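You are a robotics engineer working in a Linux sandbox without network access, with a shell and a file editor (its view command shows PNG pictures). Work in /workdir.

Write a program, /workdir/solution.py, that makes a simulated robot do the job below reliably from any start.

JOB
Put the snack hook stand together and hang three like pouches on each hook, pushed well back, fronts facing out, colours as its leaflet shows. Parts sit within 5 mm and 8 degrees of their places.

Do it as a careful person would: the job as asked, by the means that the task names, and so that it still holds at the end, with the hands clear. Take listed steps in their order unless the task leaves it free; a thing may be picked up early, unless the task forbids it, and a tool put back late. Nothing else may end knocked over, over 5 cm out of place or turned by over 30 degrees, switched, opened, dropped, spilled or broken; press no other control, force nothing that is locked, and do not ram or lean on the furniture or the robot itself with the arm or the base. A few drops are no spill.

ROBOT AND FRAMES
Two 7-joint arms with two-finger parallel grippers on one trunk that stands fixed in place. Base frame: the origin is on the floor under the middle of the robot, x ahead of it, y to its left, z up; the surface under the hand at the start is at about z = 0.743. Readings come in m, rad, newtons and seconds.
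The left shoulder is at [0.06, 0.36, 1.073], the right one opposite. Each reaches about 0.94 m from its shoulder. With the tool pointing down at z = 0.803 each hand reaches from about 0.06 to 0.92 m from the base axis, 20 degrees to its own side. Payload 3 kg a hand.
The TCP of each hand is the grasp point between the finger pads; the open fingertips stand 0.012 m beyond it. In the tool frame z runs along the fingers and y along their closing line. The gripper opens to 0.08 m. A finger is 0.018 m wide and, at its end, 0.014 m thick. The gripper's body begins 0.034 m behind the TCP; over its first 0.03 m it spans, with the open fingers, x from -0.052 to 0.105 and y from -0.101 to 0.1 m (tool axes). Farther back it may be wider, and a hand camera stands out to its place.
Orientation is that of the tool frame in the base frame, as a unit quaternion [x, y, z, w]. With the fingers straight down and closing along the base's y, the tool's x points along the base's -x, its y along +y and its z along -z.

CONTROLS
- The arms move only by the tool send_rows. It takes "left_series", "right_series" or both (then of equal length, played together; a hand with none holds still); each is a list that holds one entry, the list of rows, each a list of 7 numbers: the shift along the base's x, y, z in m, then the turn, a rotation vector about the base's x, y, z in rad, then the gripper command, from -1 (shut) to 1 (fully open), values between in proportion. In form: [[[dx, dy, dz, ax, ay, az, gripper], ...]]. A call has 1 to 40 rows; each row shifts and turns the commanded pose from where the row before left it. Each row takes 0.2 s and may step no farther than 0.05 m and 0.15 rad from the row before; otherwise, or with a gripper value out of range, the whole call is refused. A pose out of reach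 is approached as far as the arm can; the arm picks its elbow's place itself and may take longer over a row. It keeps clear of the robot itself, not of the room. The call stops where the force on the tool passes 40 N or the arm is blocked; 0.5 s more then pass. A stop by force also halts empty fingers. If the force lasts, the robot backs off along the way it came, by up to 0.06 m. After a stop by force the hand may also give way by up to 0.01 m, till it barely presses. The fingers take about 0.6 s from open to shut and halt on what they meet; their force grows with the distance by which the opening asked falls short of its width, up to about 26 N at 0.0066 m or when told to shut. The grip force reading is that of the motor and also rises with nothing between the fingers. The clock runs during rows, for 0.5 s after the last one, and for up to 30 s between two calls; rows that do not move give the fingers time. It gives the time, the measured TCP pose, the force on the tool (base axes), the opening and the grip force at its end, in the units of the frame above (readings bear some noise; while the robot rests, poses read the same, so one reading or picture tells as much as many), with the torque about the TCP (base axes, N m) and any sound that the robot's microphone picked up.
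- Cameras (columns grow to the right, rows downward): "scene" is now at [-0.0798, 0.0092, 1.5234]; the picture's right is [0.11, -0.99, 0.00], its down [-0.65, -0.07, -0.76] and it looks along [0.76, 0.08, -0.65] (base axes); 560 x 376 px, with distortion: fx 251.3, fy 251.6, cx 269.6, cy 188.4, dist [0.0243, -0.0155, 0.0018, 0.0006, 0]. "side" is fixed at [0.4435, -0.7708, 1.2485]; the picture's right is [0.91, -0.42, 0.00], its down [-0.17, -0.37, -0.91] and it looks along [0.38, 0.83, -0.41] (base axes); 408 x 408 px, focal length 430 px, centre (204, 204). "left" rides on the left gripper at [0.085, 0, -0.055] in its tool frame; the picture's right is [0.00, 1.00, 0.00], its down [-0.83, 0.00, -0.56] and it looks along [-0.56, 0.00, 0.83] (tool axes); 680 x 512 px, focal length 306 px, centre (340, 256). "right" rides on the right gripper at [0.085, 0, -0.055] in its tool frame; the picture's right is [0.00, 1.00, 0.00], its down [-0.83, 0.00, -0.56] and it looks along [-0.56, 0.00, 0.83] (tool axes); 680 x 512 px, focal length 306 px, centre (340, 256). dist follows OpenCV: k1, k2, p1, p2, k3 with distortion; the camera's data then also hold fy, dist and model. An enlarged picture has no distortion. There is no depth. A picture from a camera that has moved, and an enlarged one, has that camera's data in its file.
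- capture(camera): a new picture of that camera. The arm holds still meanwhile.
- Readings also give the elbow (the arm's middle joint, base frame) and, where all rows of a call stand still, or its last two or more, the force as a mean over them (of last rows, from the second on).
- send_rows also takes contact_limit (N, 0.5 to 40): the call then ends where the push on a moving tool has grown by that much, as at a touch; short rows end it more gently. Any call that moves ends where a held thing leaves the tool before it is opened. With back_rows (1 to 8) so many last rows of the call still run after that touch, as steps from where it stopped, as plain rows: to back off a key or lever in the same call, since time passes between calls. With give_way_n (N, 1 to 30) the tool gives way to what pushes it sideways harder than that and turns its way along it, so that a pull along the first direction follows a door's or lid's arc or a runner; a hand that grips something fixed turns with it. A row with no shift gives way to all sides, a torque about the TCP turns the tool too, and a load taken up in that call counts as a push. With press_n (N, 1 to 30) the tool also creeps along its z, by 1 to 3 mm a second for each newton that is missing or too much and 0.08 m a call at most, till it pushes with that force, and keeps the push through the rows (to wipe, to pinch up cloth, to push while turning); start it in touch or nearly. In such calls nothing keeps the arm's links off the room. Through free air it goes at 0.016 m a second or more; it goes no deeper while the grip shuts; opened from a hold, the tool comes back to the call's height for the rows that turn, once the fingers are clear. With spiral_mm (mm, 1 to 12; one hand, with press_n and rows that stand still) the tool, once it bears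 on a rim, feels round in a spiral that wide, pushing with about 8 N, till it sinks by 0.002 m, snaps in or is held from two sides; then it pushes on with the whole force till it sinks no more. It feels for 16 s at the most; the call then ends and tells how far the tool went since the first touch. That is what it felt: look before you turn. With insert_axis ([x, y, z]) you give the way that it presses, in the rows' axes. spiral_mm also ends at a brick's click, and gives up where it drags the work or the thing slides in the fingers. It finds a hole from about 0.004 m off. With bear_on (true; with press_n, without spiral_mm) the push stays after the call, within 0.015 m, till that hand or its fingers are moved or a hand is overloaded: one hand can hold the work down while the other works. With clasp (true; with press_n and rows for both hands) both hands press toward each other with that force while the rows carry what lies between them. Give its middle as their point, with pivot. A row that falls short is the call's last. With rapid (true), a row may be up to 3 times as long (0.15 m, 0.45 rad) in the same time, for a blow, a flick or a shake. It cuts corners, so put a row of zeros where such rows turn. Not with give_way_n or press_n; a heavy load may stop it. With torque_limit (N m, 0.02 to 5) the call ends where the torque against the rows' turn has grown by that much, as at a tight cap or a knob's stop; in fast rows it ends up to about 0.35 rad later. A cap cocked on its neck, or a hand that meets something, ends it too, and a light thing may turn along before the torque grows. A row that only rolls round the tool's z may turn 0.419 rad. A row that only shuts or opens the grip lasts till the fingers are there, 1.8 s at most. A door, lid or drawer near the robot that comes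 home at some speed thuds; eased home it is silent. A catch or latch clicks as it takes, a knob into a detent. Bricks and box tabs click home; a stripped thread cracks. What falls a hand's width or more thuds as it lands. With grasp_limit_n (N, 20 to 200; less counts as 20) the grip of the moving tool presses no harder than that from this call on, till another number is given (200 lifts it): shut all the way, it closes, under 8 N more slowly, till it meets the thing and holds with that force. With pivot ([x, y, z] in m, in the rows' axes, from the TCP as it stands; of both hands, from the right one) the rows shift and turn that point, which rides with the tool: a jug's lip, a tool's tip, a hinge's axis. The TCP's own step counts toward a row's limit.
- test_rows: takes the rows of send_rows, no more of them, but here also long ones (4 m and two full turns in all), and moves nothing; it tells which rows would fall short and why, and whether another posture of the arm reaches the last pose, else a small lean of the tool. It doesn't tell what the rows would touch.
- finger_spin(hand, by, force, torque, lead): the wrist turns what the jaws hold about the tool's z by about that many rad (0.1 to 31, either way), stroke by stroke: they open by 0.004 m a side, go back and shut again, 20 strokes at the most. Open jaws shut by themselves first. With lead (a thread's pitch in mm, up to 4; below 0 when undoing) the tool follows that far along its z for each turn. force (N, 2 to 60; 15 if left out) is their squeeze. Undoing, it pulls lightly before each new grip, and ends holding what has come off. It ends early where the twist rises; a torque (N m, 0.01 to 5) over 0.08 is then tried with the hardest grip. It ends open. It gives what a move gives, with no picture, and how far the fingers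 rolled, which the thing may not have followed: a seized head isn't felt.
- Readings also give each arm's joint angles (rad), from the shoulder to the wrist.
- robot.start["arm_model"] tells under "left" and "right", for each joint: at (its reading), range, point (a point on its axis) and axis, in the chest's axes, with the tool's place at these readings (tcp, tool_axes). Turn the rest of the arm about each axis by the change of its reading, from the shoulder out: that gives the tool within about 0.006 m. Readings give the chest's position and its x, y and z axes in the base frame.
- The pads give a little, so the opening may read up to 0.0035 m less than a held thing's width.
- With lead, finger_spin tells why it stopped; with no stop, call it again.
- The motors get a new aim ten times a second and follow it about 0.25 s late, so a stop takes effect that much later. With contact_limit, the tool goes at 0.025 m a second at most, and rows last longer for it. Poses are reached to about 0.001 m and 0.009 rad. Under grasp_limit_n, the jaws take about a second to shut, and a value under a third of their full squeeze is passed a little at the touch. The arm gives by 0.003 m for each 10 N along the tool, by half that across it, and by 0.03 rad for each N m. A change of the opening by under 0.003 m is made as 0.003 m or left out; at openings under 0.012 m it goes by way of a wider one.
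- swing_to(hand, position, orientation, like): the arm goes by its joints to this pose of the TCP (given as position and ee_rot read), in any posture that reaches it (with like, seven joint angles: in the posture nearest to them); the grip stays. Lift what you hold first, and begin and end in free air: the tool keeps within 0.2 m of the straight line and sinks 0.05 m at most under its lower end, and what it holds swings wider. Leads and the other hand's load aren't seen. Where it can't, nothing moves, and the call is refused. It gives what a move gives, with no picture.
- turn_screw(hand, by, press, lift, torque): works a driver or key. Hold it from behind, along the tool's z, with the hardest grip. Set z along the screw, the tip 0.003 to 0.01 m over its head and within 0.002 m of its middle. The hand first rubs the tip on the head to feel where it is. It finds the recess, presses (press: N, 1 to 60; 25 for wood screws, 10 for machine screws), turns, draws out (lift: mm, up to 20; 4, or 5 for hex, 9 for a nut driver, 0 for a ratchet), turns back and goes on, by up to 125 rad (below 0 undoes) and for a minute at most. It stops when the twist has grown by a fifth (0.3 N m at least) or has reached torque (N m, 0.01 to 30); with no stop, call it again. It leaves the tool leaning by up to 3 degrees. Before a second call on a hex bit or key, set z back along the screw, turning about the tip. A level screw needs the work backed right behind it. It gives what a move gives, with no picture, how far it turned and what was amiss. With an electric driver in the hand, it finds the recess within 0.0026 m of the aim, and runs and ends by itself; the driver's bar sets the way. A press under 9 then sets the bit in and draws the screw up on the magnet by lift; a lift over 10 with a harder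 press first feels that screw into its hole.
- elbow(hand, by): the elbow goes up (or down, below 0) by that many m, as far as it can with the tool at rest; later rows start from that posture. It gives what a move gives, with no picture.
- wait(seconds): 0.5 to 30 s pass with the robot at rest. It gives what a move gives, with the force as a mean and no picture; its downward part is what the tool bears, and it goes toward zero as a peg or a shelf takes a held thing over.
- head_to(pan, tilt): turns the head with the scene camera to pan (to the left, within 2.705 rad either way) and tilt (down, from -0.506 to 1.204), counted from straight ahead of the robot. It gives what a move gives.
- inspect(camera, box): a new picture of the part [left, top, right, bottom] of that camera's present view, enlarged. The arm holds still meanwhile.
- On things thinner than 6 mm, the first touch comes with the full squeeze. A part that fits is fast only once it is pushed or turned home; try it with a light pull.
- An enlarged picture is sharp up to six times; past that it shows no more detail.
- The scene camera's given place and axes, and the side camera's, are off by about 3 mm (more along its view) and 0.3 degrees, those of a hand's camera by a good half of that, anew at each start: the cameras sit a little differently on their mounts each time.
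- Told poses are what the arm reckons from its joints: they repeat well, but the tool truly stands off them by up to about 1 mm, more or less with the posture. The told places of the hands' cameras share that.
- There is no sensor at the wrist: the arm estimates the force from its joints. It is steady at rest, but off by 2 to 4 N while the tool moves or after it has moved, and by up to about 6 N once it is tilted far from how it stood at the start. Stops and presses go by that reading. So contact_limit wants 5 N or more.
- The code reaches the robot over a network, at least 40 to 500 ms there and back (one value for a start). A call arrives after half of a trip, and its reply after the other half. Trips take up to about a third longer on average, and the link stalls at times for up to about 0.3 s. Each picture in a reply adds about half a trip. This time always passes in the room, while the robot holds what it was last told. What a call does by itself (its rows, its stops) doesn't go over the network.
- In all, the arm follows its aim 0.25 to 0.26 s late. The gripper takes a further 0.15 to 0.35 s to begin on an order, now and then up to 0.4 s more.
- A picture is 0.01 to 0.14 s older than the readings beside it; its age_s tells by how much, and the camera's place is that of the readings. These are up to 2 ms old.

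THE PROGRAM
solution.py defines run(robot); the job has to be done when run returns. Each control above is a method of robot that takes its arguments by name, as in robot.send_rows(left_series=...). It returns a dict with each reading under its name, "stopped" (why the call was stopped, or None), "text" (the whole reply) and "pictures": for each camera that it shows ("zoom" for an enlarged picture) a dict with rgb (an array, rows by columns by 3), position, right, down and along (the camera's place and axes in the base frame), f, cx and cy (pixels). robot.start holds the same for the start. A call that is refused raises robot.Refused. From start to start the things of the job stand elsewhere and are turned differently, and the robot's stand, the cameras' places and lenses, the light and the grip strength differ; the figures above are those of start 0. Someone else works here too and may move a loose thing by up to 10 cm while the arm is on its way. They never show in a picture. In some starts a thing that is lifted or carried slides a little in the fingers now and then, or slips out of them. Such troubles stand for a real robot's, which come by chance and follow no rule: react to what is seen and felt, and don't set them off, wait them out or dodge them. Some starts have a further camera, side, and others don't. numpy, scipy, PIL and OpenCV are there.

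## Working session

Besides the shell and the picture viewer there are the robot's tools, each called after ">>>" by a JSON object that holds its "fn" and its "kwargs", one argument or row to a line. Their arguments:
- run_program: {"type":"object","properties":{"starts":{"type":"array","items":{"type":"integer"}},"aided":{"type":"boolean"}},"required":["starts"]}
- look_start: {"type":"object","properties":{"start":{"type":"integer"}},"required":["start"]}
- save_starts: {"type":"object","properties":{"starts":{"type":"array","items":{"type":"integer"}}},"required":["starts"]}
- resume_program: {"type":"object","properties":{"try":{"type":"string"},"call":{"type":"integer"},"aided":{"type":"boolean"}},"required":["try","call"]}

Start 0 reads:
t: 0.0
left_position: [0.6154, 0.2891, 1.0157]
left_ee_rot: [0.0, 1.0, 0.0, 0.0]
left_force: [0.0, 0.0, 0.0]
left_wrist_torque: [0.0, 0.0, 0.0]
left_grip_width: 0.08
left_grip_force: 0.1
left_joint angles: [0.093, 0.094, 0.035, 2.101, -0.003, 0.946, 0.129]
left_elbow: [0.1708, 0.3469, 1.38]
right_position: [0.6567, -0.1979, 0.9998]
right_ee_rot: [0.0, 1.0, 0.0, 0.0]
right_force: [0.0, 0.0, 0.0]
right_wrist_torque: [0.0, 0.0, 0.0]
right_grip_width: 0.08
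right_grip_force: 0.0
right_joint angles: [0.192, 0.279, 0.079, 1.888, -0.026, 0.976, 0.283]
right_elbow: [0.2219, -0.3219, 1.3538]
chest position: [0.0, -0.0001, 1.0729]
chest axes: [[1.0, -0.0004, 0.0], [0.0004, 1.0, 0.0], [0.0, 0.0, 1.0]]
head pan, tilt: [0.108, 0.709]
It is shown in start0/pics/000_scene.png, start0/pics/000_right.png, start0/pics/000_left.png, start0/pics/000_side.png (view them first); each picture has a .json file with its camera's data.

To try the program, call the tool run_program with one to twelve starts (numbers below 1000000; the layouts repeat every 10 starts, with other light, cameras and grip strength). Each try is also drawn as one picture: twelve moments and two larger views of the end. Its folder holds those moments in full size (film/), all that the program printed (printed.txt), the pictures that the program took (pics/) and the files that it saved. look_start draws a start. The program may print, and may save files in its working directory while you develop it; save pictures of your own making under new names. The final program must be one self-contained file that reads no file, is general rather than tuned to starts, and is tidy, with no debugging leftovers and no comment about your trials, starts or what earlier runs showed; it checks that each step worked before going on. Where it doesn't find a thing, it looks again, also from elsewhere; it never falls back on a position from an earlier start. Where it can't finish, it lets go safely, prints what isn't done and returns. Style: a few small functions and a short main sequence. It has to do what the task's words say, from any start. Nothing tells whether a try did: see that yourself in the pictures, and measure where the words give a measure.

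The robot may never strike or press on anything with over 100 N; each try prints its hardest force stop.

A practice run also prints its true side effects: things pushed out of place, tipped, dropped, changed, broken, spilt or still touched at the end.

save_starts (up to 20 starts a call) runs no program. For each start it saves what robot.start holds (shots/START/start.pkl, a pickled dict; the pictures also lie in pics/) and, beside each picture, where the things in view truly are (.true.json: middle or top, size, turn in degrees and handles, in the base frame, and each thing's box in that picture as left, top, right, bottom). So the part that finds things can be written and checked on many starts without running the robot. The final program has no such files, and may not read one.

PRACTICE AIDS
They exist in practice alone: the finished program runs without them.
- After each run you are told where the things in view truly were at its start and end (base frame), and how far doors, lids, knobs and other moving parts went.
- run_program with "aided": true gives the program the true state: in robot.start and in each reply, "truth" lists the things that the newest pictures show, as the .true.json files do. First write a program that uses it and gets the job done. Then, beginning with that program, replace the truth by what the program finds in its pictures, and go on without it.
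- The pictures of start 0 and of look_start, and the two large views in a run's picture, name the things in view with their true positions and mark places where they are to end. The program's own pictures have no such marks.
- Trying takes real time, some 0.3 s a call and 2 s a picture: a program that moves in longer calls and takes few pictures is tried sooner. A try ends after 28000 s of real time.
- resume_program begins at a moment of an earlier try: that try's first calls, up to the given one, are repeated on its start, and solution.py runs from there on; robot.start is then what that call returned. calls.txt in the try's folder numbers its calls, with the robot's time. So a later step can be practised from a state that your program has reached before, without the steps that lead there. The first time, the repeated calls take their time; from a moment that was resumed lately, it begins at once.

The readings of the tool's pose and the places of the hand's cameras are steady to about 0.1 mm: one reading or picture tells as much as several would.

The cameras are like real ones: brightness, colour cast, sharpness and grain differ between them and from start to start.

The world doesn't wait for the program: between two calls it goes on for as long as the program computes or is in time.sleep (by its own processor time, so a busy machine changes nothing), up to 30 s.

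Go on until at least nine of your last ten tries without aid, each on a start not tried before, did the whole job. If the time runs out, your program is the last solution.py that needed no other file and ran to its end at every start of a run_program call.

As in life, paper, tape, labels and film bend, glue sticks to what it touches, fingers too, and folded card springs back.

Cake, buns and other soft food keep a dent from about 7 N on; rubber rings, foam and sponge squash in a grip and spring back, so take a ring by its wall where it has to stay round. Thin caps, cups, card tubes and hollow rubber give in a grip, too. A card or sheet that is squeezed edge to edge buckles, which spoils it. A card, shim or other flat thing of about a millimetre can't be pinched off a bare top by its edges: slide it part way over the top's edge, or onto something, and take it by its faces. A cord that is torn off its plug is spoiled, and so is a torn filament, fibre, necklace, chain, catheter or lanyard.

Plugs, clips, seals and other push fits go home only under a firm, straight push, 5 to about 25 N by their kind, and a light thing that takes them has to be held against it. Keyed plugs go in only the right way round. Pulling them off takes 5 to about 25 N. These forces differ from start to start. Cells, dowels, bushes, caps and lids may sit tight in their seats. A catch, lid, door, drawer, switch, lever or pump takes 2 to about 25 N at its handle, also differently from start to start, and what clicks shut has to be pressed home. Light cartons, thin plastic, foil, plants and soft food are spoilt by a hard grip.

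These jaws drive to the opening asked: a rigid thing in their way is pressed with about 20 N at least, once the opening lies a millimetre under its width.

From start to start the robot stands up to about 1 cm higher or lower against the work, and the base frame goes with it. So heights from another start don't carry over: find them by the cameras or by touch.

```bash
cd /workdir; ls -laR . | head -50; for f in start0/pics/*.json; do echo $f; cat $f; echo; done; nproc; free -g
```

```text
.:
total 16
drwxr-xr-x  4 agent agent 4096 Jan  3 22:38 .
drwxr-xr-x 22 root  root  4096 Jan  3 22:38 ..
drwxr-xr-x  2 agent agent 4096 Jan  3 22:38 pics
drwxr-xr-x  3 agent agent 4096 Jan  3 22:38 start0

./pics:
total 8
drwxr-xr-x 2 agent agent 4096 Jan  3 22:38 .
drwxr-xr-x 4 agent agent 4096 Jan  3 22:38 ..

./start0:
total 12
drwxr-xr-x 3 agent agent 4096 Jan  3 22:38 .
drwxr-xr-x 4 agent agent 4096 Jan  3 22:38 ..
drwxr-xr-x 2 agent agent 4096 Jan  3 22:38 pics

./start0/pics:
total 1412
drwxr-xr-x 2 agent agent   4096 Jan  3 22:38 .
drwxr-xr-x 3 agent agent   4096 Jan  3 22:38 ..
-rw-r--r-- 1 agent agent    195 Jan  1  1970 000_left.json
-rw-r--r-- 1 agent agent 412202 Jan  1  1970 000_left.png
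-rw-r--r-- 1 agent agent    194 Jan  1  1970 000_right.json
-rw-r--r-- 1 agent agent 447873 Jan  1  1970 000_right.png
-rw-r--r-- 1 agent agent    277 Jan  1  1970 000_scene.json
-rw-r--r-- 1 agent agent 278474 Jan  1  1970 000_scene.png
-rw-r--r-- 1 agent agent    199 Jan  1  1970 000_side.json
-rw-r--r-- 1 agent agent 277374 Jan  1  1970 000_side.png
start0/pics/000_left.json
{"position": [0.5292, 0.2889, 1.071], "right": [0.0007, 1.0, -0.0018], "down": [0.8266, 0.0004, 0.5627], "along": [0.5627, -0.0019, -0.8266], "f": 305.5, "cx": 340.0, "cy": 256.0, "age_s": 0.084}
start0/pics/000_right.json
{"position": [0.5725, -0.1967, 1.0538], "right": [0.0008, 1.0, -0.0019], "down": [0.8265, 0.0003, 0.563], "along": [0.563, -0.002, -0.8265], "f": 305.5, "cx": 340.0, "cy": 256.0, "age_s": 0.107}
start0/pics/000_scene.json
{"position": [-0.0798, 0.0092, 1.5234], "right": [0.1074, -0.9942, 0.0], "down": [-0.6467, -0.0699, -0.7595], "along": [0.7551, 0.0816, -0.6505], "f": 251.3, "cx": 269.6, "cy": 188.4, "fy": 251.6, "dist": [0.0243, -0.0155, 0.0018, 0.0006, 0], "model": "radial", "age_s": 0.085}
start0/pics/000_side.json
{"position": [0.4435, -0.7708, 1.2485], "right": [0.9073, -0.4205, 0.0], "down": [-0.1729, -0.3731, -0.9115], "along": [0.3833, 0.8271, -0.4112], "f": 430.2, "cx": 204.0, "cy": 204.0, "age_s": 0.103}
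2
               total        used        free      shared  buff/cache   available
Mem:               3           0           3           0           0           3
Swap:              0           0           0
```

View /workdir/start0/pics/000_scene.png

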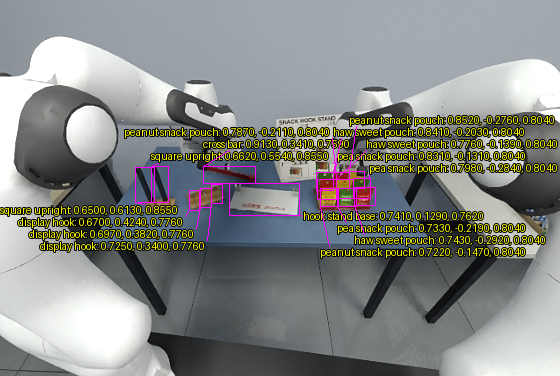

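View /workdir/start0/pics/000_right.png

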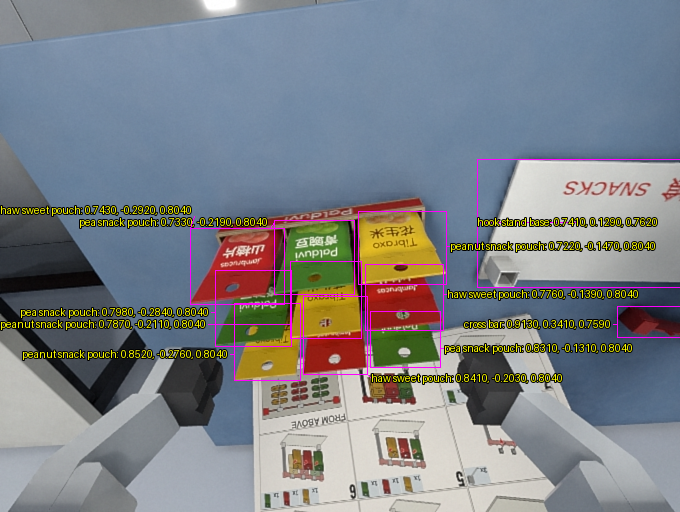

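View /workdir/start0/pics/000_left.png

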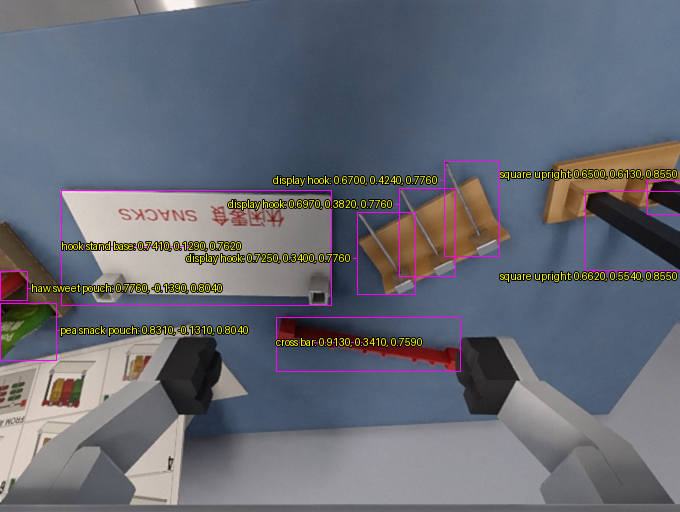

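View /workdir/start0/pics/000_side.png

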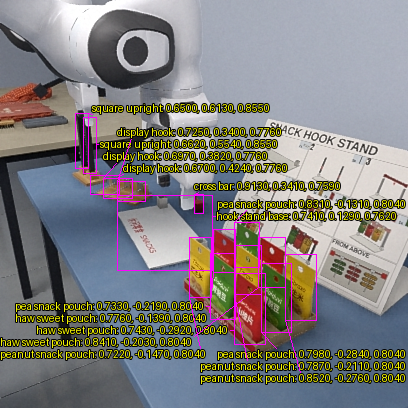

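>>> {"fn": "save_starts", "kwargs": {
  "starts": [0,1,2,3,4,5,6,7,8,9,10,11,12,13,14,15,16,17,18,19]
}}

```text
shots/0: start.pkl, pics/000_scene.true.json, pics/000_right.true.json, pics/000_left.true.json, pics/000_side.true.json
shots/1: start.pkl, pics/000_scene.true.json, pics/000_right.true.json, pics/000_left.true.json, pics/000_side.true.json
shots/2: start.pkl, pics/000_scene.true.json, pics/000_right.true.json, pics/000_left.true.json, pics/000_side.true.json
shots/3: start.pkl, pics/000_scene.true.json, pics/000_right.true.json, pics/000_left.true.json, pics/000_side.true.json
shots/4: start.pkl, pics/000_scene.true.json, pics/000_right.true.json, pics/000_left.true.json, pics/000_side.true.json
shots/5: start.pkl, pics/000_scene.true.json, pics/000_right.true.json, pics/000_left.true.json, pics/000_side.true.json
shots/6: start.pkl, pics/000_scene.true.json, pics/000_right.true.json, pics/000_left.true.json, pics/000_side.true.json
shots/7: start.pkl, pics/000_scene.true.json, pics/000_right.true.json, pics/000_left.true.json, pics/000_side.true.json
shots/8: start.pkl, pics/000_scene.true.json, pics/000_right.true.json, pics/000_left.true.json, pics/000_side.true.json
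shots/9: start.pkl, pics/000_scene.true.json, pics/000_right.true.json, pics/000_left.true.json, pics/000_side.true.json
shots/10: start.pkl, pics/000_scene.true.json, pics/000_right.true.json, pics/000_left.true.json, pics/000_side.true.json
shots/11: start.pkl, pics/000_scene.true.json, pics/000_right.true.json, pics/000_left.true.json, pics/000_side.true.json
shots/12: start.pkl, pics/000_scene.true.json, pics/000_right.true.json, pics/000_left.true.json, pics/000_side.true.json
shots/13: start.pkl, pics/000_scene.true.json, pics/000_right.true.json, pics/000_left.true.json, pics/000_side.true.json
shots/14: start.pkl, pics/000_scene.true.json, pics/000_right.true.json, pics/000_left.true.json, pics/000_side.true.json
shots/15: start.pkl, pics/000_scene.true.json, pics/000_right.true.json, pics/000_left.true.json, pics/000_side.true.json
shots/16: start.pkl, pics/000_scene.true.json, pics/000_right.true.json, pics/000_left.true.json, pics/000_side.true.json
shots/17: start.pkl, pics/000_scene.true.json, pics/000_right.true.json, pics/000_left.true.json, pics/000_side.true.json
shots/18: start.pkl, pics/000_scene.true.json, pics/000_right.true.json, pics/000_left.true.json, pics/000_side.true.json
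shots/19: start.pkl, pics/000_scene.true.json, pics/000_right.true.json, pics/000_left.true.json, pics/000_side.true.json
```

```bash
cd /workdir; ls shots/0 shots/0/pics; cat shots/0/pics/000_scene.true.json; python3 -c "
import pickle
d=pickle.load(open('shots/0/start.pkl','rb'))
for k,v in d.items():
    if k=='pictures':
        for c,p in v.items(): print(c,{a:(b if a!='rgb' else b.shape) for a,b in p.items()})
    else: print(k,repr(v))
"; python3 -V; pip list 2>/dev/null
```

```text
shots/0:
pics
start.pkl

shots/0/pics:
000_left.json
000_left.png
000_left.true.json
000_right.json
000_right.png
000_right.true.json
000_scene.json
000_scene.png
000_scene.true.json
000_side.json
000_side.png
000_side.true.json
{"time_s": 0.0, "things": [{"name": "hook stand base", "centre": [0.741, 0.129, 0.762], "size": [0.3, 0.15, 0.038], "yaw": -91.0, "tilt": 0, "foot_top_z": [0.743, 0.781], "box": [229, 183, 299, 215]}, {"name": "square upright", "centre": [0.65, 0.613, 0.855], "size": [0.016, 0.016, 0.2], "yaw": -79.0, "tilt": 0, "foot_top_z": [0.755, 0.955], "box": [135, 167, 154, 202]}, {"name": "square upright", "centre": [0.662, 0.554, 0.855], "size": [0.016, 0.016, 0.2], "yaw": -79.0, "tilt": 0, "foot_top_z": [0.755, 0.955], "box": [151, 166, 168, 202]}, {"name": "cross bar", "centre": [0.913, 0.341, 0.759], "size": [0.293, 0.023, 0.032], "yaw": -104.0, "tilt": 0, "foot_top_z": [0.743, 0.775], "box": [203, 166, 255, 183]}, {"name": "display hook", "centre": [0.67, 0.424, 0.776], "size": [0.022, 0.112, 0.028], "yaw": -57.0, "tilt": 2, "foot_top_z": [0.76, 0.792], "box": [189, 190, 199, 210]}, {"name": "pea snack pouch", "centre": [0.733, -0.219, 0.804], "size": [0.066, 0.019, 0.114], "yaw": -81.0, "tilt": 0, "foot_top_z": [0.747, 0.861], "box": [337, 188, 356, 206]}, {"name":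 "pea snack pouch", "centre": [0.798, -0.284, 0.804], "size": [0.066, 0.019, 0.114], "yaw": -81.0, "tilt": 0, "foot_top_z": [0.747, 0.861], "box": [353, 178, 370, 198]}, {"name": "pea snack pouch", "centre": [0.831, -0.131, 0.804], "size": [0.066, 0.019, 0.114], "yaw": -81.0, "tilt": 0, "foot_top_z": [0.747, 0.861], "box": [316, 172, 333, 190]}, {"name": "display hook", "centre": [0.697, 0.382, 0.776], "size": [0.022, 0.112, 0.028], "yaw": -57.0, "tilt": 2, "foot_top_z": [0.76, 0.792], "box": [200, 188, 211, 207]}, {"name": "haw sweet pouch", "centre": [0.743, -0.292, 0.804], "size": [0.066, 0.019, 0.114], "yaw": -81.0, "tilt": 0, "foot_top_z": [0.747, 0.861], "box": [354, 187, 375, 205]}, {"name": "haw sweet pouch", "centre": [0.776, -0.139, 0.804], "size": [0.066, 0.019, 0.114], "yaw": -81.0, "tilt": 0, "foot_top_z": [0.747, 0.861], "box": [317, 179, 336, 199]}, {"name": "haw sweet pouch", "centre": [0.841, -0.203, 0.804], "size": [0.066, 0.019, 0.114], "yaw": -81.0, "tilt": 0, "foot_top_z": [0.747, 0.861], "box": [333, 172, 349, 188]}, {"name": "display hook", "centre": [0.725, 0.34, 0.776], "size": [0.022, 0.112, 0.028], "yaw": -57.0, "tilt": 2, "foot_top_z": [0.76, 0.792], "box": [211, 184, 222, 203]}, {"name": "peanut snack pouch", "centre": [0.722, -0.147, 0.804], "size": [0.066, 0.019, 0.114], "yaw": -81.0, "tilt": 0, "foot_top_z": [0.747, 0.861], "box": [320, 188, 338, 206]}, {"name": "peanut snack pouch", "centre": [0.787, -0.211, 0.804], "size": [0.066, 0.019, 0.114], "yaw": -81.0, "tilt": 0, "foot_top_z": [0.747, 0.861], "box": [336, 179, 353, 198]}, {"name": "peanut snack pouch", "centre": [0.852, -0.276, 0.804], "size": [0.066, 0.019, 0.114], "yaw": -81.0, "tilt": 0, "foot_top_z": [0.747, 0.861], "box": [349, 171, 364, 188]}]}stopped None
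text 't: 0.0\nleft_position: [0.6154, 0.2891, 1.0157]\nleft_ee_rot: [0.0, 1.0, 0.0, 0.0]\nleft_force: [0.0, 0.0, 0.0]\nleft_wrist_torque: [0.0, 0.0, 0.0]\nleft_grip_width: 0.08\nleft_grip_force: 0.1\nleft_joint angles: [0.093, 0.094, 0.035, 2.101, -0.003, 0.946, 0.129]\nleft_elbow: [0.1708, 0.3469, 1.38]\nright_position: [0.6567, -0.1979, 0.9998]\nright_ee_rot: [0.0, 1.0, 0.0, 0.0]\nright_force: [0.0, 0.0, 0.0]\nright_wrist_torque: [0.0, 0.0, 0.0]\nright_grip_width: 0.08\nright_grip_force: 0.0\nright_joint angles: [0.192, 0.279, 0.079, 1.888, -0.026, 0.976, 0.283]\nright_elbow: [0.2219, -0.3219, 1.3538]\nchest position: [0.0, -0.0001, 1.0729]\nchest axes: [[1.0, -0.0004, 0.0], [0.0004, 1.0, 0.0], [0.0, 0.0, 1.0]]\nhead pan, tilt: [0.108, 0.709]'
t 0.0
left_position [0.6154, 0.2891, 1.0157]
left_ee_rot [0.0, 1.0, 0.0, 0.0]
left_force [0.0, 0.0, 0.0]
left_wrist_torque [0.0, 0.0, 0.0]
left_grip_width 0.08
left_grip_force 0.1
left_joint angles [0.093, 0.094, 0.035, 2.101, -0.003, 0.946, 0.129]
left_elbow [0.1708, 0.3469, 1.38]
right_position [0.6567, -0.1979, 0.9998]
right_ee_rot [0.0, 1.0, 0.0, 0.0]
right_force [0.0, 0.0, 0.0]
right_wrist_torque [0.0, 0.0, 0.0]
right_grip_width 0.08
right_grip_force 0.0
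right_joint angles [0.192, 0.279, 0.079, 1.888, -0.026, 0.976, 0.283]
right_elbow [0.2219, -0.3219, 1.3538]
chest position [0.0, -0.0001, 1.0729]
chest axes [[1.0, -0.0004, 0.0], [0.0004, 1.0, 0.0], [0.0, 0.0, 1.0]]
head pan, tilt [0.108, 0.709]
scene {'position': array([-0.0798,  0.0092,  1.5234]), 'right': array([ 0.1074, -0.9942,  0.    ]), 'down': array([-0.6467, -0.0699, -0.7595]), 'along': array([ 0.7551,  0.0816, -0.6505]), 'f': 251.3, 'cx': 269.6, 'cy': 188.4, 'fy': 251.6, 'dist': array([ 0.0243, -0.0155,  0.0018,  0.0006,  0.    ]), 'model': 'radial', 'age_s': 0.085, 'rgb': (376, 560, 3)}
right {'position': array([ 0.5725, -0.1967,  1.0538]), 'right': array([ 8.0e-04,  1.0e+00, -1.9e-03]), 'down': array([8.265e-01, 3.000e-04, 5.630e-01]), 'along': array([ 0.563 , -0.002 , -0.8265]), 'f': 305.5, 'cx': 340.0, 'cy': 256.0, 'age_s': 0.107, 'rgb': (512, 680, 3)}
left {'position': array([0.5292, 0.2889, 1.071 ]), 'right': array([ 7.0e-04,  1.0e+00, -1.8e-03]), 'down': array([8.266e-01, 4.000e-04, 5.627e-01]), 'along': array([ 0.5627, -0.0019, -0.8266]), 'f': 305.5, 'cx': 340.0, 'cy': 256.0, 'age_s': 0.084, 'rgb': (512, 680, 3)}
side {'position': array([ 0.4435, -0.7708,  1.2485]), 'right': array([ 0.9073, -0.4205,  0.    ]), 'down': array([-0.1729, -0.3731, -0.9115]), 'along': array([ 0.3833,  0.8271, -0.4112]), 'f': 430.2, 'cx': 204.0, 'cy': 204.0, 'age_s': 0.103, 'rgb': (408, 408, 3)}
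arm_model {'left': {'at': [0.09268, 0.09407, 0.03473, 2.10068, -0.00401, 0.94684, 0.1295], 'range': [[-2.86234, 2.86234], [-1.72788, 1.72788], [-2.86234, 2.86234], [0.10472, 3.03687], [-2.86234, 2.86234], [-0.57596, 3.12414], [-3.64774, 2.07694]], 'point': [[0.06, 0.36, 0.0], [0.06, 0.36, 0.0], [0.0895, 0.3573, 0.3146], [0.171, 0.3468, 0.3069], [0.5279, 0.3007, 0.1495], [0.5279, 0.3007, 0.1495], [0.6152, 0.2893, 0.0425]], 'axis': [[0.0, 0.0, -1.0], [0.0925, 0.9957, 0.0], [-0.0935, 0.0087, -0.9956], [0.1268, 0.9919, -0.0033], [-0.8049, 0.1048, 0.5841], [0.1292, 0.9916, 0.0], [-0.0003, 0.0, 1.0]], 'slides': [False, False, False, False, False, False, False], 'tcp': [0.6152, 0.2893, -0.0575], 'tool_axes': [[-1.0, 0.0001, -0.0003], [0.0001, 1.0, 0.0], [0.0003, 0.0, -1.0]]}, 'right': {'at': [0.19268, 0.27995, 0.07854, 1.88775, -0.02618, 0.97477, 0.28292], 'range': [[-2.86234, 2.86234], [-1.72788, 1.72788], [-2.86234, 2.86234], [0.10472, 3.03687], [-2.86234, 2.86234], [-0.57596, 3.12414], [-3.64774, 2.07694]], 'point': [[0.06, -0.36, 0.0], [0.06, -0.36, 0.0], [0.1457, -0.3433, 0.3037], [0.222, -0.3218, 0.281], [0.5723, -0.2223, 0.1337], [0.5723, -0.2223, 0.1337], [0.6568, -0.1978, 0.0267]], 'axis': [[0.0, 0.0, 1.0], [-0.1914, 0.9815, 0.0], [0.2712, 0.0529, 0.9611], [-0.2648, 0.9641, 0.0217], [0.7948, 0.2309, -0.5612], [-0.279, 0.9603, 0.0], [0.0001, 0.0, -1.0]], 'slides': [False, False, False, False, False, False, False], 'tcp': [0.6568, -0.1978, -0.0733], 'tool_axes': [[-1.0, 0.0002, -0.0001], [0.0002, 1.0, 0.0], [0.0001, 0.0, -1.0]]}}
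Python 3.13.15
```

```bash
cd /workdir; cat > t1.py <<'E'
import json,glob,pickle
for s in range(20):
    th={}
    for f in glob.glob(f'shots/{s}/pics/*.true.json'):
        for t in json.load(open(f))['things']:
            th[(t['name'],tuple(t['centre']))]=t
    d=pickle.load(open(f'shots/{s}/start.pkl','rb'))
    print('---',s,d['left_position'],d['right_position'],d['head pan, tilt'],list(d['pictures']), d['chest position'])
    if s>=12: continue
    for k in sorted(th):
        t=th[k]
        print('  ',t['name'],t['centre'],t['size'],t['yaw'],t['tilt'],t['foot_top_z'], {a:b for a,b in t.items() if a not in('name','centre','size','yaw','tilt','foot_top_z','box')} or '')
E
python3 t1.py; python3 -c "
import numpy, scipy, cv2, PIL; print(numpy.__version__, scipy.__version__, cv2.__version__, PIL.__version__)
import matplotlib"
```

```text
--- 0 [0.6154, 0.2891, 1.0157] [0.6567, -0.1979, 0.9998] [0.108, 0.709] ['scene', 'right', 'left', 'side'] [0.0, -0.0001, 1.0729]
   cross bar [0.913, 0.341, 0.759] [0.293, 0.023, 0.032] -104.0 0 [0.743, 0.775] 
   display hook [0.67, 0.424, 0.776] [0.022, 0.112, 0.028] -57.0 2 [0.76, 0.792] 
   display hook [0.697, 0.382, 0.776] [0.022, 0.112, 0.028] -57.0 2 [0.76, 0.792] 
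   display hook [0.725, 0.34, 0.776] [0.022, 0.112, 0.028] -57.0 2 [0.76, 0.792] 
   haw sweet pouch [0.743, -0.292, 0.804] [0.066, 0.019, 0.114] -81.0 0 [0.747, 0.861] 
   haw sweet pouch [0.776, -0.139, 0.804] [0.066, 0.019, 0.114] -81.0 0 [0.747, 0.861] 
   haw sweet pouch [0.841, -0.203, 0.804] [0.066, 0.019, 0.114] -81.0 0 [0.747, 0.861] 
   hook stand base [0.741, 0.129, 0.762] [0.3, 0.15, 0.038] -91.0 0 [0.743, 0.781] 
   pea snack pouch [0.733, -0.219, 0.804] [0.066, 0.019, 0.114] -81.0 0 [0.747, 0.861] 
   pea snack pouch [0.798, -0.284, 0.804] [0.066, 0.019, 0.114] -81.0 0 [0.747, 0.861] 
   pea snack pouch [0.831, -0.131, 0.804] [0.066, 0.019, 0.114] -81.0 0 [0.747, 0.861] 
   peanut snack pouch [0.722, -0.147, 0.804] [0.066, 0.019, 0.114] -81.0 0 [0.747, 0.861] 
   peanut snack pouch [0.787, -0.211, 0.804] [0.066, 0.019, 0.114] -81.0 0 [0.747, 0.861] 
   peanut snack pouch [0.852, -0.276, 0.804] [0.066, 0.019, 0.114] -81.0 0 [0.747, 0.861] 
   square upright [0.65, 0.613, 0.855] [0.016, 0.016, 0.2] -79.0 0 [0.755, 0.955] 
   square upright [0.662, 0.554, 0.855] [0.016, 0.016, 0.2] -79.0 0 [0.755, 0.955] 
--- 1 [0.5293, 0.2207, 0.9824] [0.6416, -0.2508, 1.0657] [0.063, 0.738] ['scene', 'right', 'left', 'side'] [-0.0, 0.0001, 1.0731]
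   cross bar [0.923, 0.383, 0.748] [0.293, 0.023, 0.032] -68.0 0 [0.732, 0.764] 
   display hook [0.713, 0.267, 0.765] [0.022, 0.112, 0.028] -121.0 2 [0.749, 0.781] 
   display hook [0.739, 0.31, 0.765] [0.022, 0.112, 0.028] -121.0 2 [0.749, 0.781] 
   display hook [0.765, 0.353, 0.765] [0.022, 0.112, 0.028] -121.0 2 [0.749, 0.781] 
   haw sweet pouch [0.731, -0.357, 0.793] [0.066, 0.019, 0.114] -101.0 0 [0.736, 0.85] 
   haw sweet pouch [0.814, -0.225, 0.793] [0.066, 0.019, 0.114] -101.0 0 [0.736, 0.85] 
   haw sweet pouch [0.853, -0.307, 0.793] [0.066, 0.019, 0.114] -101.0 0 [0.736, 0.85] 
   hook stand base [0.783, 0.034, 0.751] [0.3, 0.15, 0.038] -93.0 0 [0.732, 0.77] 
   pea snack pouch [0.745, -0.285, 0.793] [0.066, 0.019, 0.114] -101.0 0 [0.736, 0.85] 
   pea snack pouch [0.785, -0.368, 0.793] [0.066, 0.019, 0.114] -101.0 0 [0.736, 0.85] 
   pea snack pouch [0.868, -0.236, 0.793] [0.066, 0.019, 0.114] -101.0 0 [0.736, 0.85] 
   peanut snack pouch [0.76, -0.214, 0.793] [0.066, 0.019, 0.114] -101.0 0 [0.736, 0.85] 
   peanut snack pouch [0.799, -0.296, 0.793] [0.066, 0.019, 0.114] -101.0 0 [0.736, 0.85] 
   peanut snack pouch [0.839, -0.379, 0.793] [0.066, 0.019, 0.114] -101.0 0 [0.736, 0.85] 
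   square upright [0.74, 0.528, 0.844] [0.016, 0.016, 0.2] -64.0 0 [0.744, 0.944] 
   square upright [0.767, 0.474, 0.844] [0.016, 0.016, 0.2] -64.0 0 [0.744, 0.944] 
--- 2 [0.5503, 0.139, 1.0117] [0.5043, -0.3013, 1.0631] [0.012, 0.733] ['scene', 'right', 'left', 'side'] [-0.0, 0.0001, 1.0729]
   cross bar [0.918, 0.356, 0.746] [0.293, 0.023, 0.032] -84.0 0 [0.73, 0.762] 
   display hook [0.735, 0.224, 0.763] [0.022, 0.112, 0.028] -100.0 2 [0.747, 0.779] 
   display hook [0.743, 0.273, 0.763] [0.022, 0.112, 0.028] -100.0 2 [0.747, 0.779] 
   display hook [0.751, 0.322, 0.763] [0.022, 0.112, 0.028] -100.0 2 [0.747, 0.779] 
   haw sweet pouch [0.738, -0.35, 0.791] [0.066, 0.019, 0.114] -115.0 0 [0.734, 0.848] 
   haw sweet pouch [0.849, -0.241, 0.791] [0.066, 0.019, 0.114] -115.0 0 [0.734, 0.848] 
   haw sweet pouch [0.868, -0.331, 0.791] [0.066, 0.019, 0.114] -115.0 0 [0.734, 0.848] 
   hook stand base [0.719, 0.016, 0.749] [0.3, 0.15, 0.038] -89.0 0 [0.73, 0.768] 
   pea snack pouch [0.769, -0.284, 0.791] [0.066, 0.019, 0.114] -115.0 0 [0.734, 0.848] 
   pea snack pouch [0.787, -0.374, 0.791] [0.066, 0.019, 0.114] -115.0 0 [0.734, 0.848] 
   pea snack pouch [0.899, -0.265, 0.791] [0.066, 0.019, 0.114] -115.0 0 [0.734, 0.848] 
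   peanut snack pouch [0.799, -0.218, 0.791] [0.066, 0.019, 0.114] -115.0 0 [0.734, 0.848] 
   peanut snack pouch [0.818, -0.307, 0.791] [0.066, 0.019, 0.114] -115.0 0 [0.734, 0.848] 
   peanut snack pouch [0.837, -0.397, 0.791] [0.066, 0.019, 0.114] -115.0 0 [0.734, 0.848] 
   square upright [0.792, 0.41, 0.842] [0.016, 0.016, 0.2] -110.0 0 [0.742, 0.942] 
   square upright [0.813, 0.467, 0.842] [0.016, 0.016, 0.2] -110.0 0 [0.742, 0.942] 
--- 3 [0.4854, 0.2488, 1.0561] [0.3818, -0.6295, 1.0169] [0.173, 0.724] ['scene', 'right', 'left', 'side'] [-0.0001, 0.0, 1.0731]
   cross bar [0.947, 0.402, 0.753] [0.293, 0.023, 0.032] -101.0 0 [0.737, 0.769] 
   display hook [0.579, 0.415, 0.77] [0.022, 0.112, 0.028] -72.0 2 [0.754, 0.786] 
   display hook [0.594, 0.368, 0.77] [0.022, 0.112, 0.028] -72.0 2 [0.754, 0.786] 
   display hook [0.61, 0.32, 0.77] [0.022, 0.112, 0.028] -72.0 2 [0.754, 0.786] 
   haw sweet pouch [0.715, -0.259, 0.798] [0.066, 0.019, 0.114] -73.0 0 [0.741, 0.855] 
   haw sweet pouch [0.726, -0.103, 0.798] [0.066, 0.019, 0.114] -73.0 0 [0.741, 0.855] 
   haw sweet pouch [0.8, -0.157, 0.798] [0.066, 0.019, 0.114] -73.0 0 [0.741, 0.855] 
   hook stand base [0.815, 0.141, 0.756] [0.3, 0.15, 0.038] -82.0 0 [0.737, 0.775] 
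   pea snack pouch [0.694, -0.189, 0.798] [0.066, 0.019, 0.114] -73.0 0 [0.741, 0.855] 
   pea snack pouch [0.768, -0.243, 0.798] [0.066, 0.019, 0.114] -73.0 0 [0.741, 0.855] 
   pea snack pouch [0.779, -0.087, 0.798] [0.066, 0.019, 0.114] -73.0 0 [0.741, 0.855] 
   peanut snack pouch [0.673, -0.119, 0.798] [0.066, 0.019, 0.114] -73.0 0 [0.741, 0.855] 
   peanut snack pouch [0.747, -0.173, 0.798] [0.066, 0.019, 0.114] -73.0 0 [0.741, 0.855] 
   peanut snack pouch [0.82, -0.227, 0.798] [0.066, 0.019, 0.114] -73.0 0 [0.741, 0.855] 
   square upright [0.636, 0.53, 0.849] [0.016, 0.016, 0.2] -111.0 0 [0.749, 0.949] 
   square upright [0.657, 0.585, 0.849] [0.016, 0.016, 0.2] -111.0 0 [0.749, 0.949] 
--- 4 [0.5664, 0.3121, 1.0285] [0.5479, -0.2441, 1.0341] [0.141, 0.731] ['scene', 'right', 'left', 'side'] [-0.0001, 0.0001, 1.0729]
   cross bar [0.846, 0.477, 0.754] [0.293, 0.023, 0.032] -81.0 0 [0.738, 0.77] 
   display hook [0.67, 0.455, 0.771] [0.022, 0.112, 0.028] -82.0 2 [0.755, 0.787] 
   display hook [0.677, 0.405, 0.771] [0.022, 0.112, 0.028] -82.0 2 [0.755, 0.787] 
   display hook [0.684, 0.356, 0.771] [0.022, 0.112, 0.028] -82.0 2 [0.755, 0.787] 
   haw sweet pouch [0.66, -0.25, 0.799] [0.066, 0.019, 0.114] -88.0 0 [0.742, 0.856] 
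   haw sweet pouch [0.71, -0.102, 0.799] [0.066, 0.019, 0.114] -88.0 0 [0.742, 0.856] 
   haw sweet pouch [0.767, -0.173, 0.799] [0.066, 0.019, 0.114] -88.0 0 [0.742, 0.856] 
   hook stand base [0.808, 0.138, 0.757] [0.3, 0.15, 0.038] -90.0 0 [0.738, 0.776] 
   pea snack pouch [0.657, -0.177, 0.799] [0.066, 0.019, 0.114] -88.0 0 [0.742, 0.856] 
   pea snack pouch [0.715, -0.248, 0.799] [0.066, 0.019, 0.114] -88.0 0 [0.742, 0.856] 
   pea snack pouch [0.765, -0.101, 0.799] [0.066, 0.019, 0.114] -88.0 0 [0.742, 0.856] 
   peanut snack pouch [0.655, -0.104, 0.799] [0.066, 0.019, 0.114] -88.0 0 [0.742, 0.856] 
   peanut snack pouch [0.712, -0.175, 0.799] [0.066, 0.019, 0.114] -88.0 0 [0.742, 0.856] 
   peanut snack pouch [0.77, -0.246, 0.799] [0.066, 0.019, 0.114] -88.0 0 [0.742, 0.856] 
   square upright [0.715, 0.549, 0.85] [0.016, 0.016, 0.2] -108.0 0 [0.75, 0.95] 
   square upright [0.734, 0.606, 0.85] [0.016, 0.016, 0.2] -108.0 0 [0.75, 0.95] 
--- 5 [0.5625, 0.1871, 1.0387] [0.6251, -0.2066, 1.08] [0.119, 0.74] ['scene', 'right', 'left', 'side'] [0.0001, 0.0001, 1.0731]
   cross bar [0.876, 0.328, 0.753] [0.293, 0.023, 0.032] -70.0 0 [0.737, 0.769] 
   display hook [0.697, 0.419, 0.77] [0.022, 0.112, 0.028] -70.0 2 [0.754, 0.786] 
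   display hook [0.714, 0.372, 0.77] [0.022, 0.112, 0.028] -70.0 2 [0.754, 0.786] 
   display hook [0.73, 0.325, 0.77] [0.022, 0.112, 0.028] -70.0 2 [0.754, 0.786] 
   haw sweet pouch [0.697, -0.308, 0.798] [0.066, 0.019, 0.114] -84.0 0 [0.741, 0.855] 
   haw sweet pouch [0.738, -0.158, 0.798] [0.066, 0.019, 0.114] -84.0 0 [0.741, 0.855] 
   haw sweet pouch [0.8, -0.226, 0.798] [0.066, 0.019, 0.114] -84.0 0 [0.741, 0.855] 
   hook stand base [0.751, 0.128, 0.756] [0.3, 0.15, 0.038] -84.0 0 [0.737, 0.775] 
   pea snack pouch [0.69, -0.236, 0.798] [0.066, 0.019, 0.114] -84.0 0 [0.741, 0.855] 
   pea snack pouch [0.752, -0.303, 0.798] [0.066, 0.019, 0.114] -84.0 0 [0.741, 0.855] 
   pea snack pouch [0.793, -0.153, 0.798] [0.066, 0.019, 0.114] -84.0 0 [0.741, 0.855] 
   peanut snack pouch [0.684, -0.163, 0.798] [0.066, 0.019, 0.114] -84.0 0 [0.741, 0.855] 
   peanut snack pouch [0.745, -0.231, 0.798] [0.066, 0.019, 0.114] -84.0 0 [0.741, 0.855] 
   peanut snack pouch [0.806, -0.298, 0.798] [0.066, 0.019, 0.114] -84.0 0 [0.741, 0.855] 
   square upright [0.538, 0.449, 0.849] [0.016, 0.016, 0.2] -72.0 0 [0.749, 0.949] 
   square upright [0.556, 0.392, 0.849] [0.016, 0.016, 0.2] -72.0 0 [0.749, 0.949] 
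--- 6 [0.548, 0.2369, 1.0493] [0.5217, -0.3249, 0.9759] [-0.007, 0.737] ['scene', 'right', 'left', 'side'] [0.0, -0.0002, 1.0729]
   cross bar [0.886, 0.425, 0.748] [0.293, 0.023, 0.032] -86.0 0 [0.732, 0.764] 
   display hook [0.692, 0.344, 0.765] [0.022, 0.112, 0.028] -69.0 2 [0.749, 0.781] 
   display hook [0.71, 0.297, 0.765] [0.022, 0.112, 0.028] -69.0 2 [0.749, 0.781] 
   display hook [0.728, 0.251, 0.765] [0.022, 0.112, 0.028] -69.0 2 [0.749, 0.781] 
   haw sweet pouch [0.74, -0.353, 0.793] [0.066, 0.019, 0.114] -110.0 0 [0.736, 0.85] 
   haw sweet pouch [0.842, -0.235, 0.793] [0.066, 0.019, 0.114] -110.0 0 [0.736, 0.85] 
   haw sweet pouch [0.869, -0.322, 0.793] [0.066, 0.019, 0.114] -110.0 0 [0.736, 0.85] 
   hook stand base [0.772, 0.027, 0.751] [0.3, 0.15, 0.038] -92.0 0 [0.732, 0.77] 
   pea snack pouch [0.765, -0.284, 0.793] [0.066, 0.019, 0.114] -110.0 0 [0.736, 0.85] 
   pea snack pouch [0.792, -0.372, 0.793] [0.066, 0.019, 0.114] -110.0 0 [0.736, 0.85] 
   pea snack pouch [0.894, -0.254, 0.793] [0.066, 0.019, 0.114] -110.0 0 [0.736, 0.85] 
   peanut snack pouch [0.791, -0.216, 0.793] [0.066, 0.019, 0.114] -110.0 0 [0.736, 0.85] 
   peanut snack pouch [0.817, -0.303, 0.793] [0.066, 0.019, 0.114] -110.0 0 [0.736, 0.85] 
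   peanut snack pouch [0.843, -0.391, 0.793] [0.066, 0.019, 0.114] -110.0 0 [0.736, 0.85] 
   square upright [0.762, 0.479, 0.844] [0.016, 0.016, 0.2] -108.0 0 [0.744, 0.944] 
   square upright [0.781, 0.536, 0.844] [0.016, 0.016, 0.2] -108.0 0 [0.744, 0.944] 
--- 7 [0.6707, 0.1903, 0.9752] [0.3474, -0.6662, 1.0492] [0.066, 0.752] ['scene', 'right', 'left', 'side'] [-0.0, -0.0001, 1.073]
   cross bar [0.926, 0.33, 0.747] [0.293, 0.023, 0.032] -92.0 0 [0.731, 0.763] 
   display hook [0.662, 0.272, 0.764] [0.022, 0.112, 0.028] -94.0 2 [0.748, 0.78] 
   display hook [0.665, 0.322, 0.764] [0.022, 0.112, 0.028] -94.0 2 [0.748, 0.78] 
   display hook [0.669, 0.372, 0.764] [0.022, 0.112, 0.028] -94.0 2 [0.748, 0.78] 
   haw sweet pouch [0.714, -0.359, 0.792] [0.066, 0.019, 0.114] -91.0 0 [0.735, 0.849] 
   haw sweet pouch [0.773, -0.215, 0.792] [0.066, 0.019, 0.114] -91.0 0 [0.735, 0.849] 
   haw sweet pouch [0.826, -0.289, 0.792] [0.066, 0.019, 0.114] -91.0 0 [0.735, 0.849] 
   hook stand base [0.713, 0.061, 0.75] [0.3, 0.15, 0.038] -73.0 0 [0.731, 0.769] 
   pea snack pouch [0.716, -0.286, 0.792] [0.066, 0.019, 0.114] -91.0 0 [0.735, 0.849] 
   pea snack pouch [0.769, -0.361, 0.792] [0.066, 0.019, 0.114] -91.0 0 [0.735, 0.849] 
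   pea snack pouch [0.828, -0.216, 0.792] [0.066, 0.019, 0.114] -91.0 0 [0.735, 0.849] 
   peanut snack pouch [0.718, -0.213, 0.792] [0.066, 0.019, 0.114] -91.0 0 [0.735, 0.849] 
   peanut snack pouch [0.771, -0.288, 0.792] [0.066, 0.019, 0.114] -91.0 0 [0.735, 0.849] 
   peanut snack pouch [0.824, -0.362, 0.792] [0.066, 0.019, 0.114] -91.0 0 [0.735, 0.849] 
   square upright [0.711, 0.561, 0.843] [0.016, 0.016, 0.2] -83.0 0 [0.743, 0.943] 
   square upright [0.718, 0.501, 0.843] [0.016, 0.016, 0.2] -83.0 0 [0.743, 0.943] 
--- 8 [0.5618, 0.147, 1.0149] [0.3294, -0.682, 1.0448] [0.03, 0.728] ['scene', 'right', 'left', 'side'] [0.0001, 0.0001, 1.0728]
   cross bar [0.794, 0.347, 0.76] [0.293, 0.023, 0.032] -97.0 0 [0.744, 0.776] 
   display hook [0.665, 0.217, 0.778] [0.022, 0.112, 0.028] -93.0 2 [0.761, 0.794] 
   display hook [0.667, 0.267, 0.778] [0.022, 0.112, 0.028] -93.0 2 [0.761, 0.794] 
   display hook [0.669, 0.317, 0.778] [0.022, 0.112, 0.028] -93.0 2 [0.761, 0.794] 
   haw sweet pouch [0.729, -0.412, 0.805] [0.066, 0.019, 0.114] -77.0 0 [0.748, 0.862] 
   haw sweet pouch [0.75, -0.258, 0.805] [0.066, 0.019, 0.114] -77.0 0 [0.748, 0.862] 
   haw sweet pouch [0.819, -0.316, 0.805] [0.066, 0.019, 0.114] -77.0 0 [0.748, 0.862] 
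   hook stand base [0.793, -0.021, 0.763] [0.3, 0.15, 0.038] -82.0 0 [0.744, 0.782] 
   pea snack pouch [0.712, -0.341, 0.805] [0.066, 0.019, 0.114] -77.0 0 [0.748, 0.862] 
   pea snack pouch [0.782, -0.4, 0.805] [0.066, 0.019, 0.114] -77.0 0 [0.748, 0.862] 
   pea snack pouch [0.803, -0.245, 0.805] [0.066, 0.019, 0.114] -77.0 0 [0.748, 0.862] 
   peanut snack pouch [0.696, -0.27, 0.805] [0.066, 0.019, 0.114] -77.0 0 [0.748, 0.862] 
   peanut snack pouch [0.766, -0.329, 0.805] [0.066, 0.019, 0.114] -77.0 0 [0.748, 0.862] 
   peanut snack pouch [0.836, -0.388, 0.805] [0.066, 0.019, 0.114] -77.0 0 [0.748, 0.862] 
   square upright [0.635, 0.403, 0.856] [0.016, 0.016, 0.2] -106.0 0 [0.756, 0.956] 
   square upright [0.651, 0.46, 0.856] [0.016, 0.016, 0.2] -106.0 0 [0.756, 0.956] 
--- 9 [0.6026, 0.19, 1.0485] [0.3289, -0.6821, 1.0385] [0.009, 0.731] ['scene', 'right', 'left', 'side'] [0.0, -0.0001, 1.0731]
   cross bar [0.909, 0.331, 0.752] [0.293, 0.023, 0.032] -99.0 0 [0.736, 0.768] 
   display hook [0.756, 0.319, 0.769] [0.022, 0.112, 0.028] -87.0 2 [0.753, 0.785] 
   display hook [0.758, 0.269, 0.769] [0.022, 0.112, 0.028] -87.0 2 [0.753, 0.785] 
   display hook [0.76, 0.219, 0.769] [0.022, 0.112, 0.028] -87.0 2 [0.753, 0.785] 
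   haw sweet pouch [0.738, -0.398, 0.797] [0.066, 0.019, 0.114] -113.0 0 [0.74, 0.854] 
   haw sweet pouch [0.847, -0.287, 0.797] [0.066, 0.019, 0.114] -113.0 0 [0.74, 0.854] 
   haw sweet pouch [0.868, -0.376, 0.797] [0.066, 0.019, 0.114] -113.0 0 [0.74, 0.854] 
   hook stand base [0.781, 0.002, 0.755] [0.3, 0.15, 0.038] -98.0 0 [0.736, 0.774] 
   pea snack pouch [0.768, -0.332, 0.797] [0.066, 0.019, 0.114] -113.0 0 [0.74, 0.854] 
   pea snack pouch [0.788, -0.421, 0.797] [0.066, 0.019, 0.114] -114.0 0 [0.74, 0.854] 
   pea snack pouch [0.898, -0.309, 0.797] [0.066, 0.019, 0.114] -113.0 0 [0.74, 0.854] 
   peanut snack pouch [0.797, -0.265, 0.797] [0.066, 0.019, 0.114] -113.0 0 [0.74, 0.854] 
   peanut snack pouch [0.818, -0.354, 0.797] [0.066, 0.019, 0.114] -113.0 0 [0.74, 0.854] 
   peanut snack pouch [0.839, -0.443, 0.797] [0.066, 0.019, 0.114] -114.0 0 [0.74, 0.854] 
   square upright [0.679, 0.388, 0.848] [0.016, 0.016, 0.2] -99.0 0 [0.748, 0.948] 
   square upright [0.688, 0.448, 0.848] [0.016, 0.016, 0.2] -99.0 0 [0.748, 0.948] 
--- 10 [0.6032, 0.296, 0.9819] [0.4634, -0.7209, 0.9849] [0.049, 0.74] ['scene', 'right', 'left', 'side'] [-0.0001, -0.0001, 1.073]
   cross bar [0.913, 0.342, 0.754] [0.293, 0.023, 0.032] -104.0 0 [0.738, 0.77] 
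   display hook [0.67, 0.424, 0.771] [0.022, 0.112, 0.028] -57.0 2 [0.755, 0.787] 
   display hook [0.697, 0.382, 0.771] [0.022, 0.112, 0.028] -57.0 2 [0.755, 0.787] 
   display hook [0.725, 0.34, 0.771] [0.022, 0.112, 0.028] -57.0 2 [0.755, 0.787] 
   haw sweet pouch [0.743, -0.291, 0.799] [0.066, 0.019, 0.114] -81.0 0 [0.742, 0.856] 
   haw sweet pouch [0.776, -0.139, 0.799] [0.066, 0.019, 0.114] -81.0 0 [0.742, 0.856] 
   haw sweet pouch [0.841, -0.203, 0.799] [0.066, 0.019, 0.114] -81.0 0 [0.742, 0.856] 
   hook stand base [0.741, 0.129, 0.757] [0.3, 0.15, 0.038] -91.0 0 [0.738, 0.776] 
   pea snack pouch [0.733, -0.219, 0.799] [0.066, 0.019, 0.114] -81.0 0 [0.742, 0.856] 
   pea snack pouch [0.798, -0.283, 0.799] [0.066, 0.019, 0.114] -81.0 0 [0.742, 0.856] 
   pea snack pouch [0.831, -0.131, 0.799] [0.066, 0.019, 0.114] -81.0 0 [0.742, 0.856] 
   peanut snack pouch [0.722, -0.147, 0.799] [0.066, 0.019, 0.114] -81.0 0 [0.742, 0.856] 
   peanut snack pouch [0.787, -0.211, 0.799] [0.066, 0.019, 0.114] -81.0 0 [0.742, 0.856] 
   peanut snack pouch [0.852, -0.275, 0.799] [0.066, 0.019, 0.114] -81.0 0 [0.742, 0.856] 
   square upright [0.65, 0.613, 0.85] [0.016, 0.016, 0.2] -79.0 0 [0.75, 0.95] 
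   square upright [0.662, 0.554, 0.85] [0.016, 0.016, 0.2] -79.0 0 [0.75, 0.95] 
--- 11 [0.5888, 0.1477, 1.0276] [0.4409, -0.2652, 1.0042] [0.033, 0.735] ['scene', 'right', 'left', 'side'] [0.0, 0.0001, 1.0729]
   cross bar [0.923, 0.383, 0.758] [0.293, 0.023, 0.032] -68.0 0 [0.742, 0.774] 
   display hook [0.713, 0.267, 0.775] [0.022, 0.112, 0.028] -121.0 2 [0.759, 0.791] 
   display hook [0.739, 0.31, 0.775] [0.022, 0.112, 0.028] -121.0 2 [0.759, 0.791] 
   display hook [0.765, 0.353, 0.775] [0.022, 0.112, 0.028] -121.0 2 [0.759, 0.791] 
   haw sweet pouch [0.731, -0.357, 0.803] [0.066, 0.019, 0.114] -101.0 0 [0.746, 0.86] 
   haw sweet pouch [0.814, -0.225, 0.803] [0.066, 0.019, 0.114] -101.0 0 [0.746, 0.86] 
   haw sweet pouch [0.853, -0.307, 0.803] [0.066, 0.019, 0.114] -101.0 0 [0.746, 0.86] 
   hook stand base [0.783, 0.034, 0.761] [0.3, 0.15, 0.038] -93.0 0 [0.742, 0.78] 
   pea snack pouch [0.745, -0.285, 0.803] [0.066, 0.019, 0.114] -101.0 0 [0.746, 0.86] 
   pea snack pouch [0.785, -0.368, 0.803] [0.066, 0.019, 0.114] -101.0 0 [0.746, 0.86] 
   pea snack pouch [0.868, -0.236, 0.803] [0.066, 0.019, 0.114] -101.0 0 [0.746, 0.86] 
   peanut snack pouch [0.76, -0.214, 0.803] [0.066, 0.019, 0.114] -101.0 0 [0.746, 0.86] 
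   peanut snack pouch [0.799, -0.296, 0.803] [0.066, 0.019, 0.114] -101.0 0 [0.746, 0.86] 
   peanut snack pouch [0.839, -0.379, 0.803] [0.066, 0.019, 0.114] -101.0 0 [0.746, 0.86] 
   square upright [0.74, 0.528, 0.854] [0.016, 0.016, 0.2] -64.0 0 [0.754, 0.954] 
   square upright [0.767, 0.474, 0.854] [0.016, 0.016, 0.2] -64.0 0 [0.754, 0.954] 
--- 12 [0.602, 0.226, 1.06] [0.4509, -0.2634, 0.9872] [-0.059, 0.737] ['scene', 'right', 'left', 'side'] [0.0001, -0.0001, 1.0731]
--- 13 [0.5098, 0.2452, 1.0622] [0.646, -0.2524, 1.0542] [0.148, 0.73] ['scene', 'right', 'left', 'side'] [0.0, -0.0, 1.073]
--- 14 [0.513, 0.2079, 1.0307] [0.6405, -0.2515, 1.0679] [0.103, 0.747] ['scene', 'right', 'left', 'side'] [-0.0, 0.0, 1.073]
--- 15 [0.4802, 0.1864, 1.0549] [0.3679, -0.645, 1.0322] [0.12, 0.747] ['scene', 'right', 'left', 'side'] [-0.0001, 0.0, 1.0729]
--- 16 [0.5703, 0.2357, 1.0877] [0.6058, -0.3454, 1.0742] [-0.047, 0.738] ['scene', 'right', 'left', 'side'] [-0.0, 0.0001, 1.073]
--- 17 [0.49, 0.2136, 1.0698] [0.3474, -0.6659, 1.0158] [-0.058, 0.761] ['scene', 'right', 'left', 'side'] [0.0001, -0.0001, 1.0732]
--- 18 [0.5458, 0.1011, 1.0034] [0.3299, -0.6822, 1.0236] [0.031, 0.742] ['scene', 'right', 'left', 'side'] [0.0001, 0.0001, 1.0729]
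--- 19 [0.5152, 0.1307, 1.0158] [0.549, -0.2807, 1.0851] [0.0, 0.717] ['scene', 'right', 'left', 'side'] [0.0001, -0.0002, 1.073]
2.3.5 1.16.1 4.12.0 12.3.0Traceback (most recent call last):
  File "<string>", line 3, in <module>
    import matplotlib
ModuleNotFoundError: No module named 'matplotlib'
```

```bash
cd /workdir; mkdir -p v; python3 -c "
import pickle, numpy as np, cv2
ims=[]
for s in range(10):
    d=pickle.load(open(f'shots/{s}/start.pkl','rb'))
    im=d['pictures']['scene']['rgb']
    ims.append(cv2.resize(im[80:280,100:460],None,fx=2,fy=2,interpolation=cv2.INTER_CUBIC))
a=np.vstack([np.hstack(ims[i:i+2]) for i in range(0,6,2)])
cv2.imwrite('v/a.png',a[:,:,::-1])
a=np.vstack([np.hstack(ims[i:i+2]) for i in range(6,10,2)])
cv2.imwrite('v/b.png',a[:,:,::-1])
"
```

```text
(no output)
```

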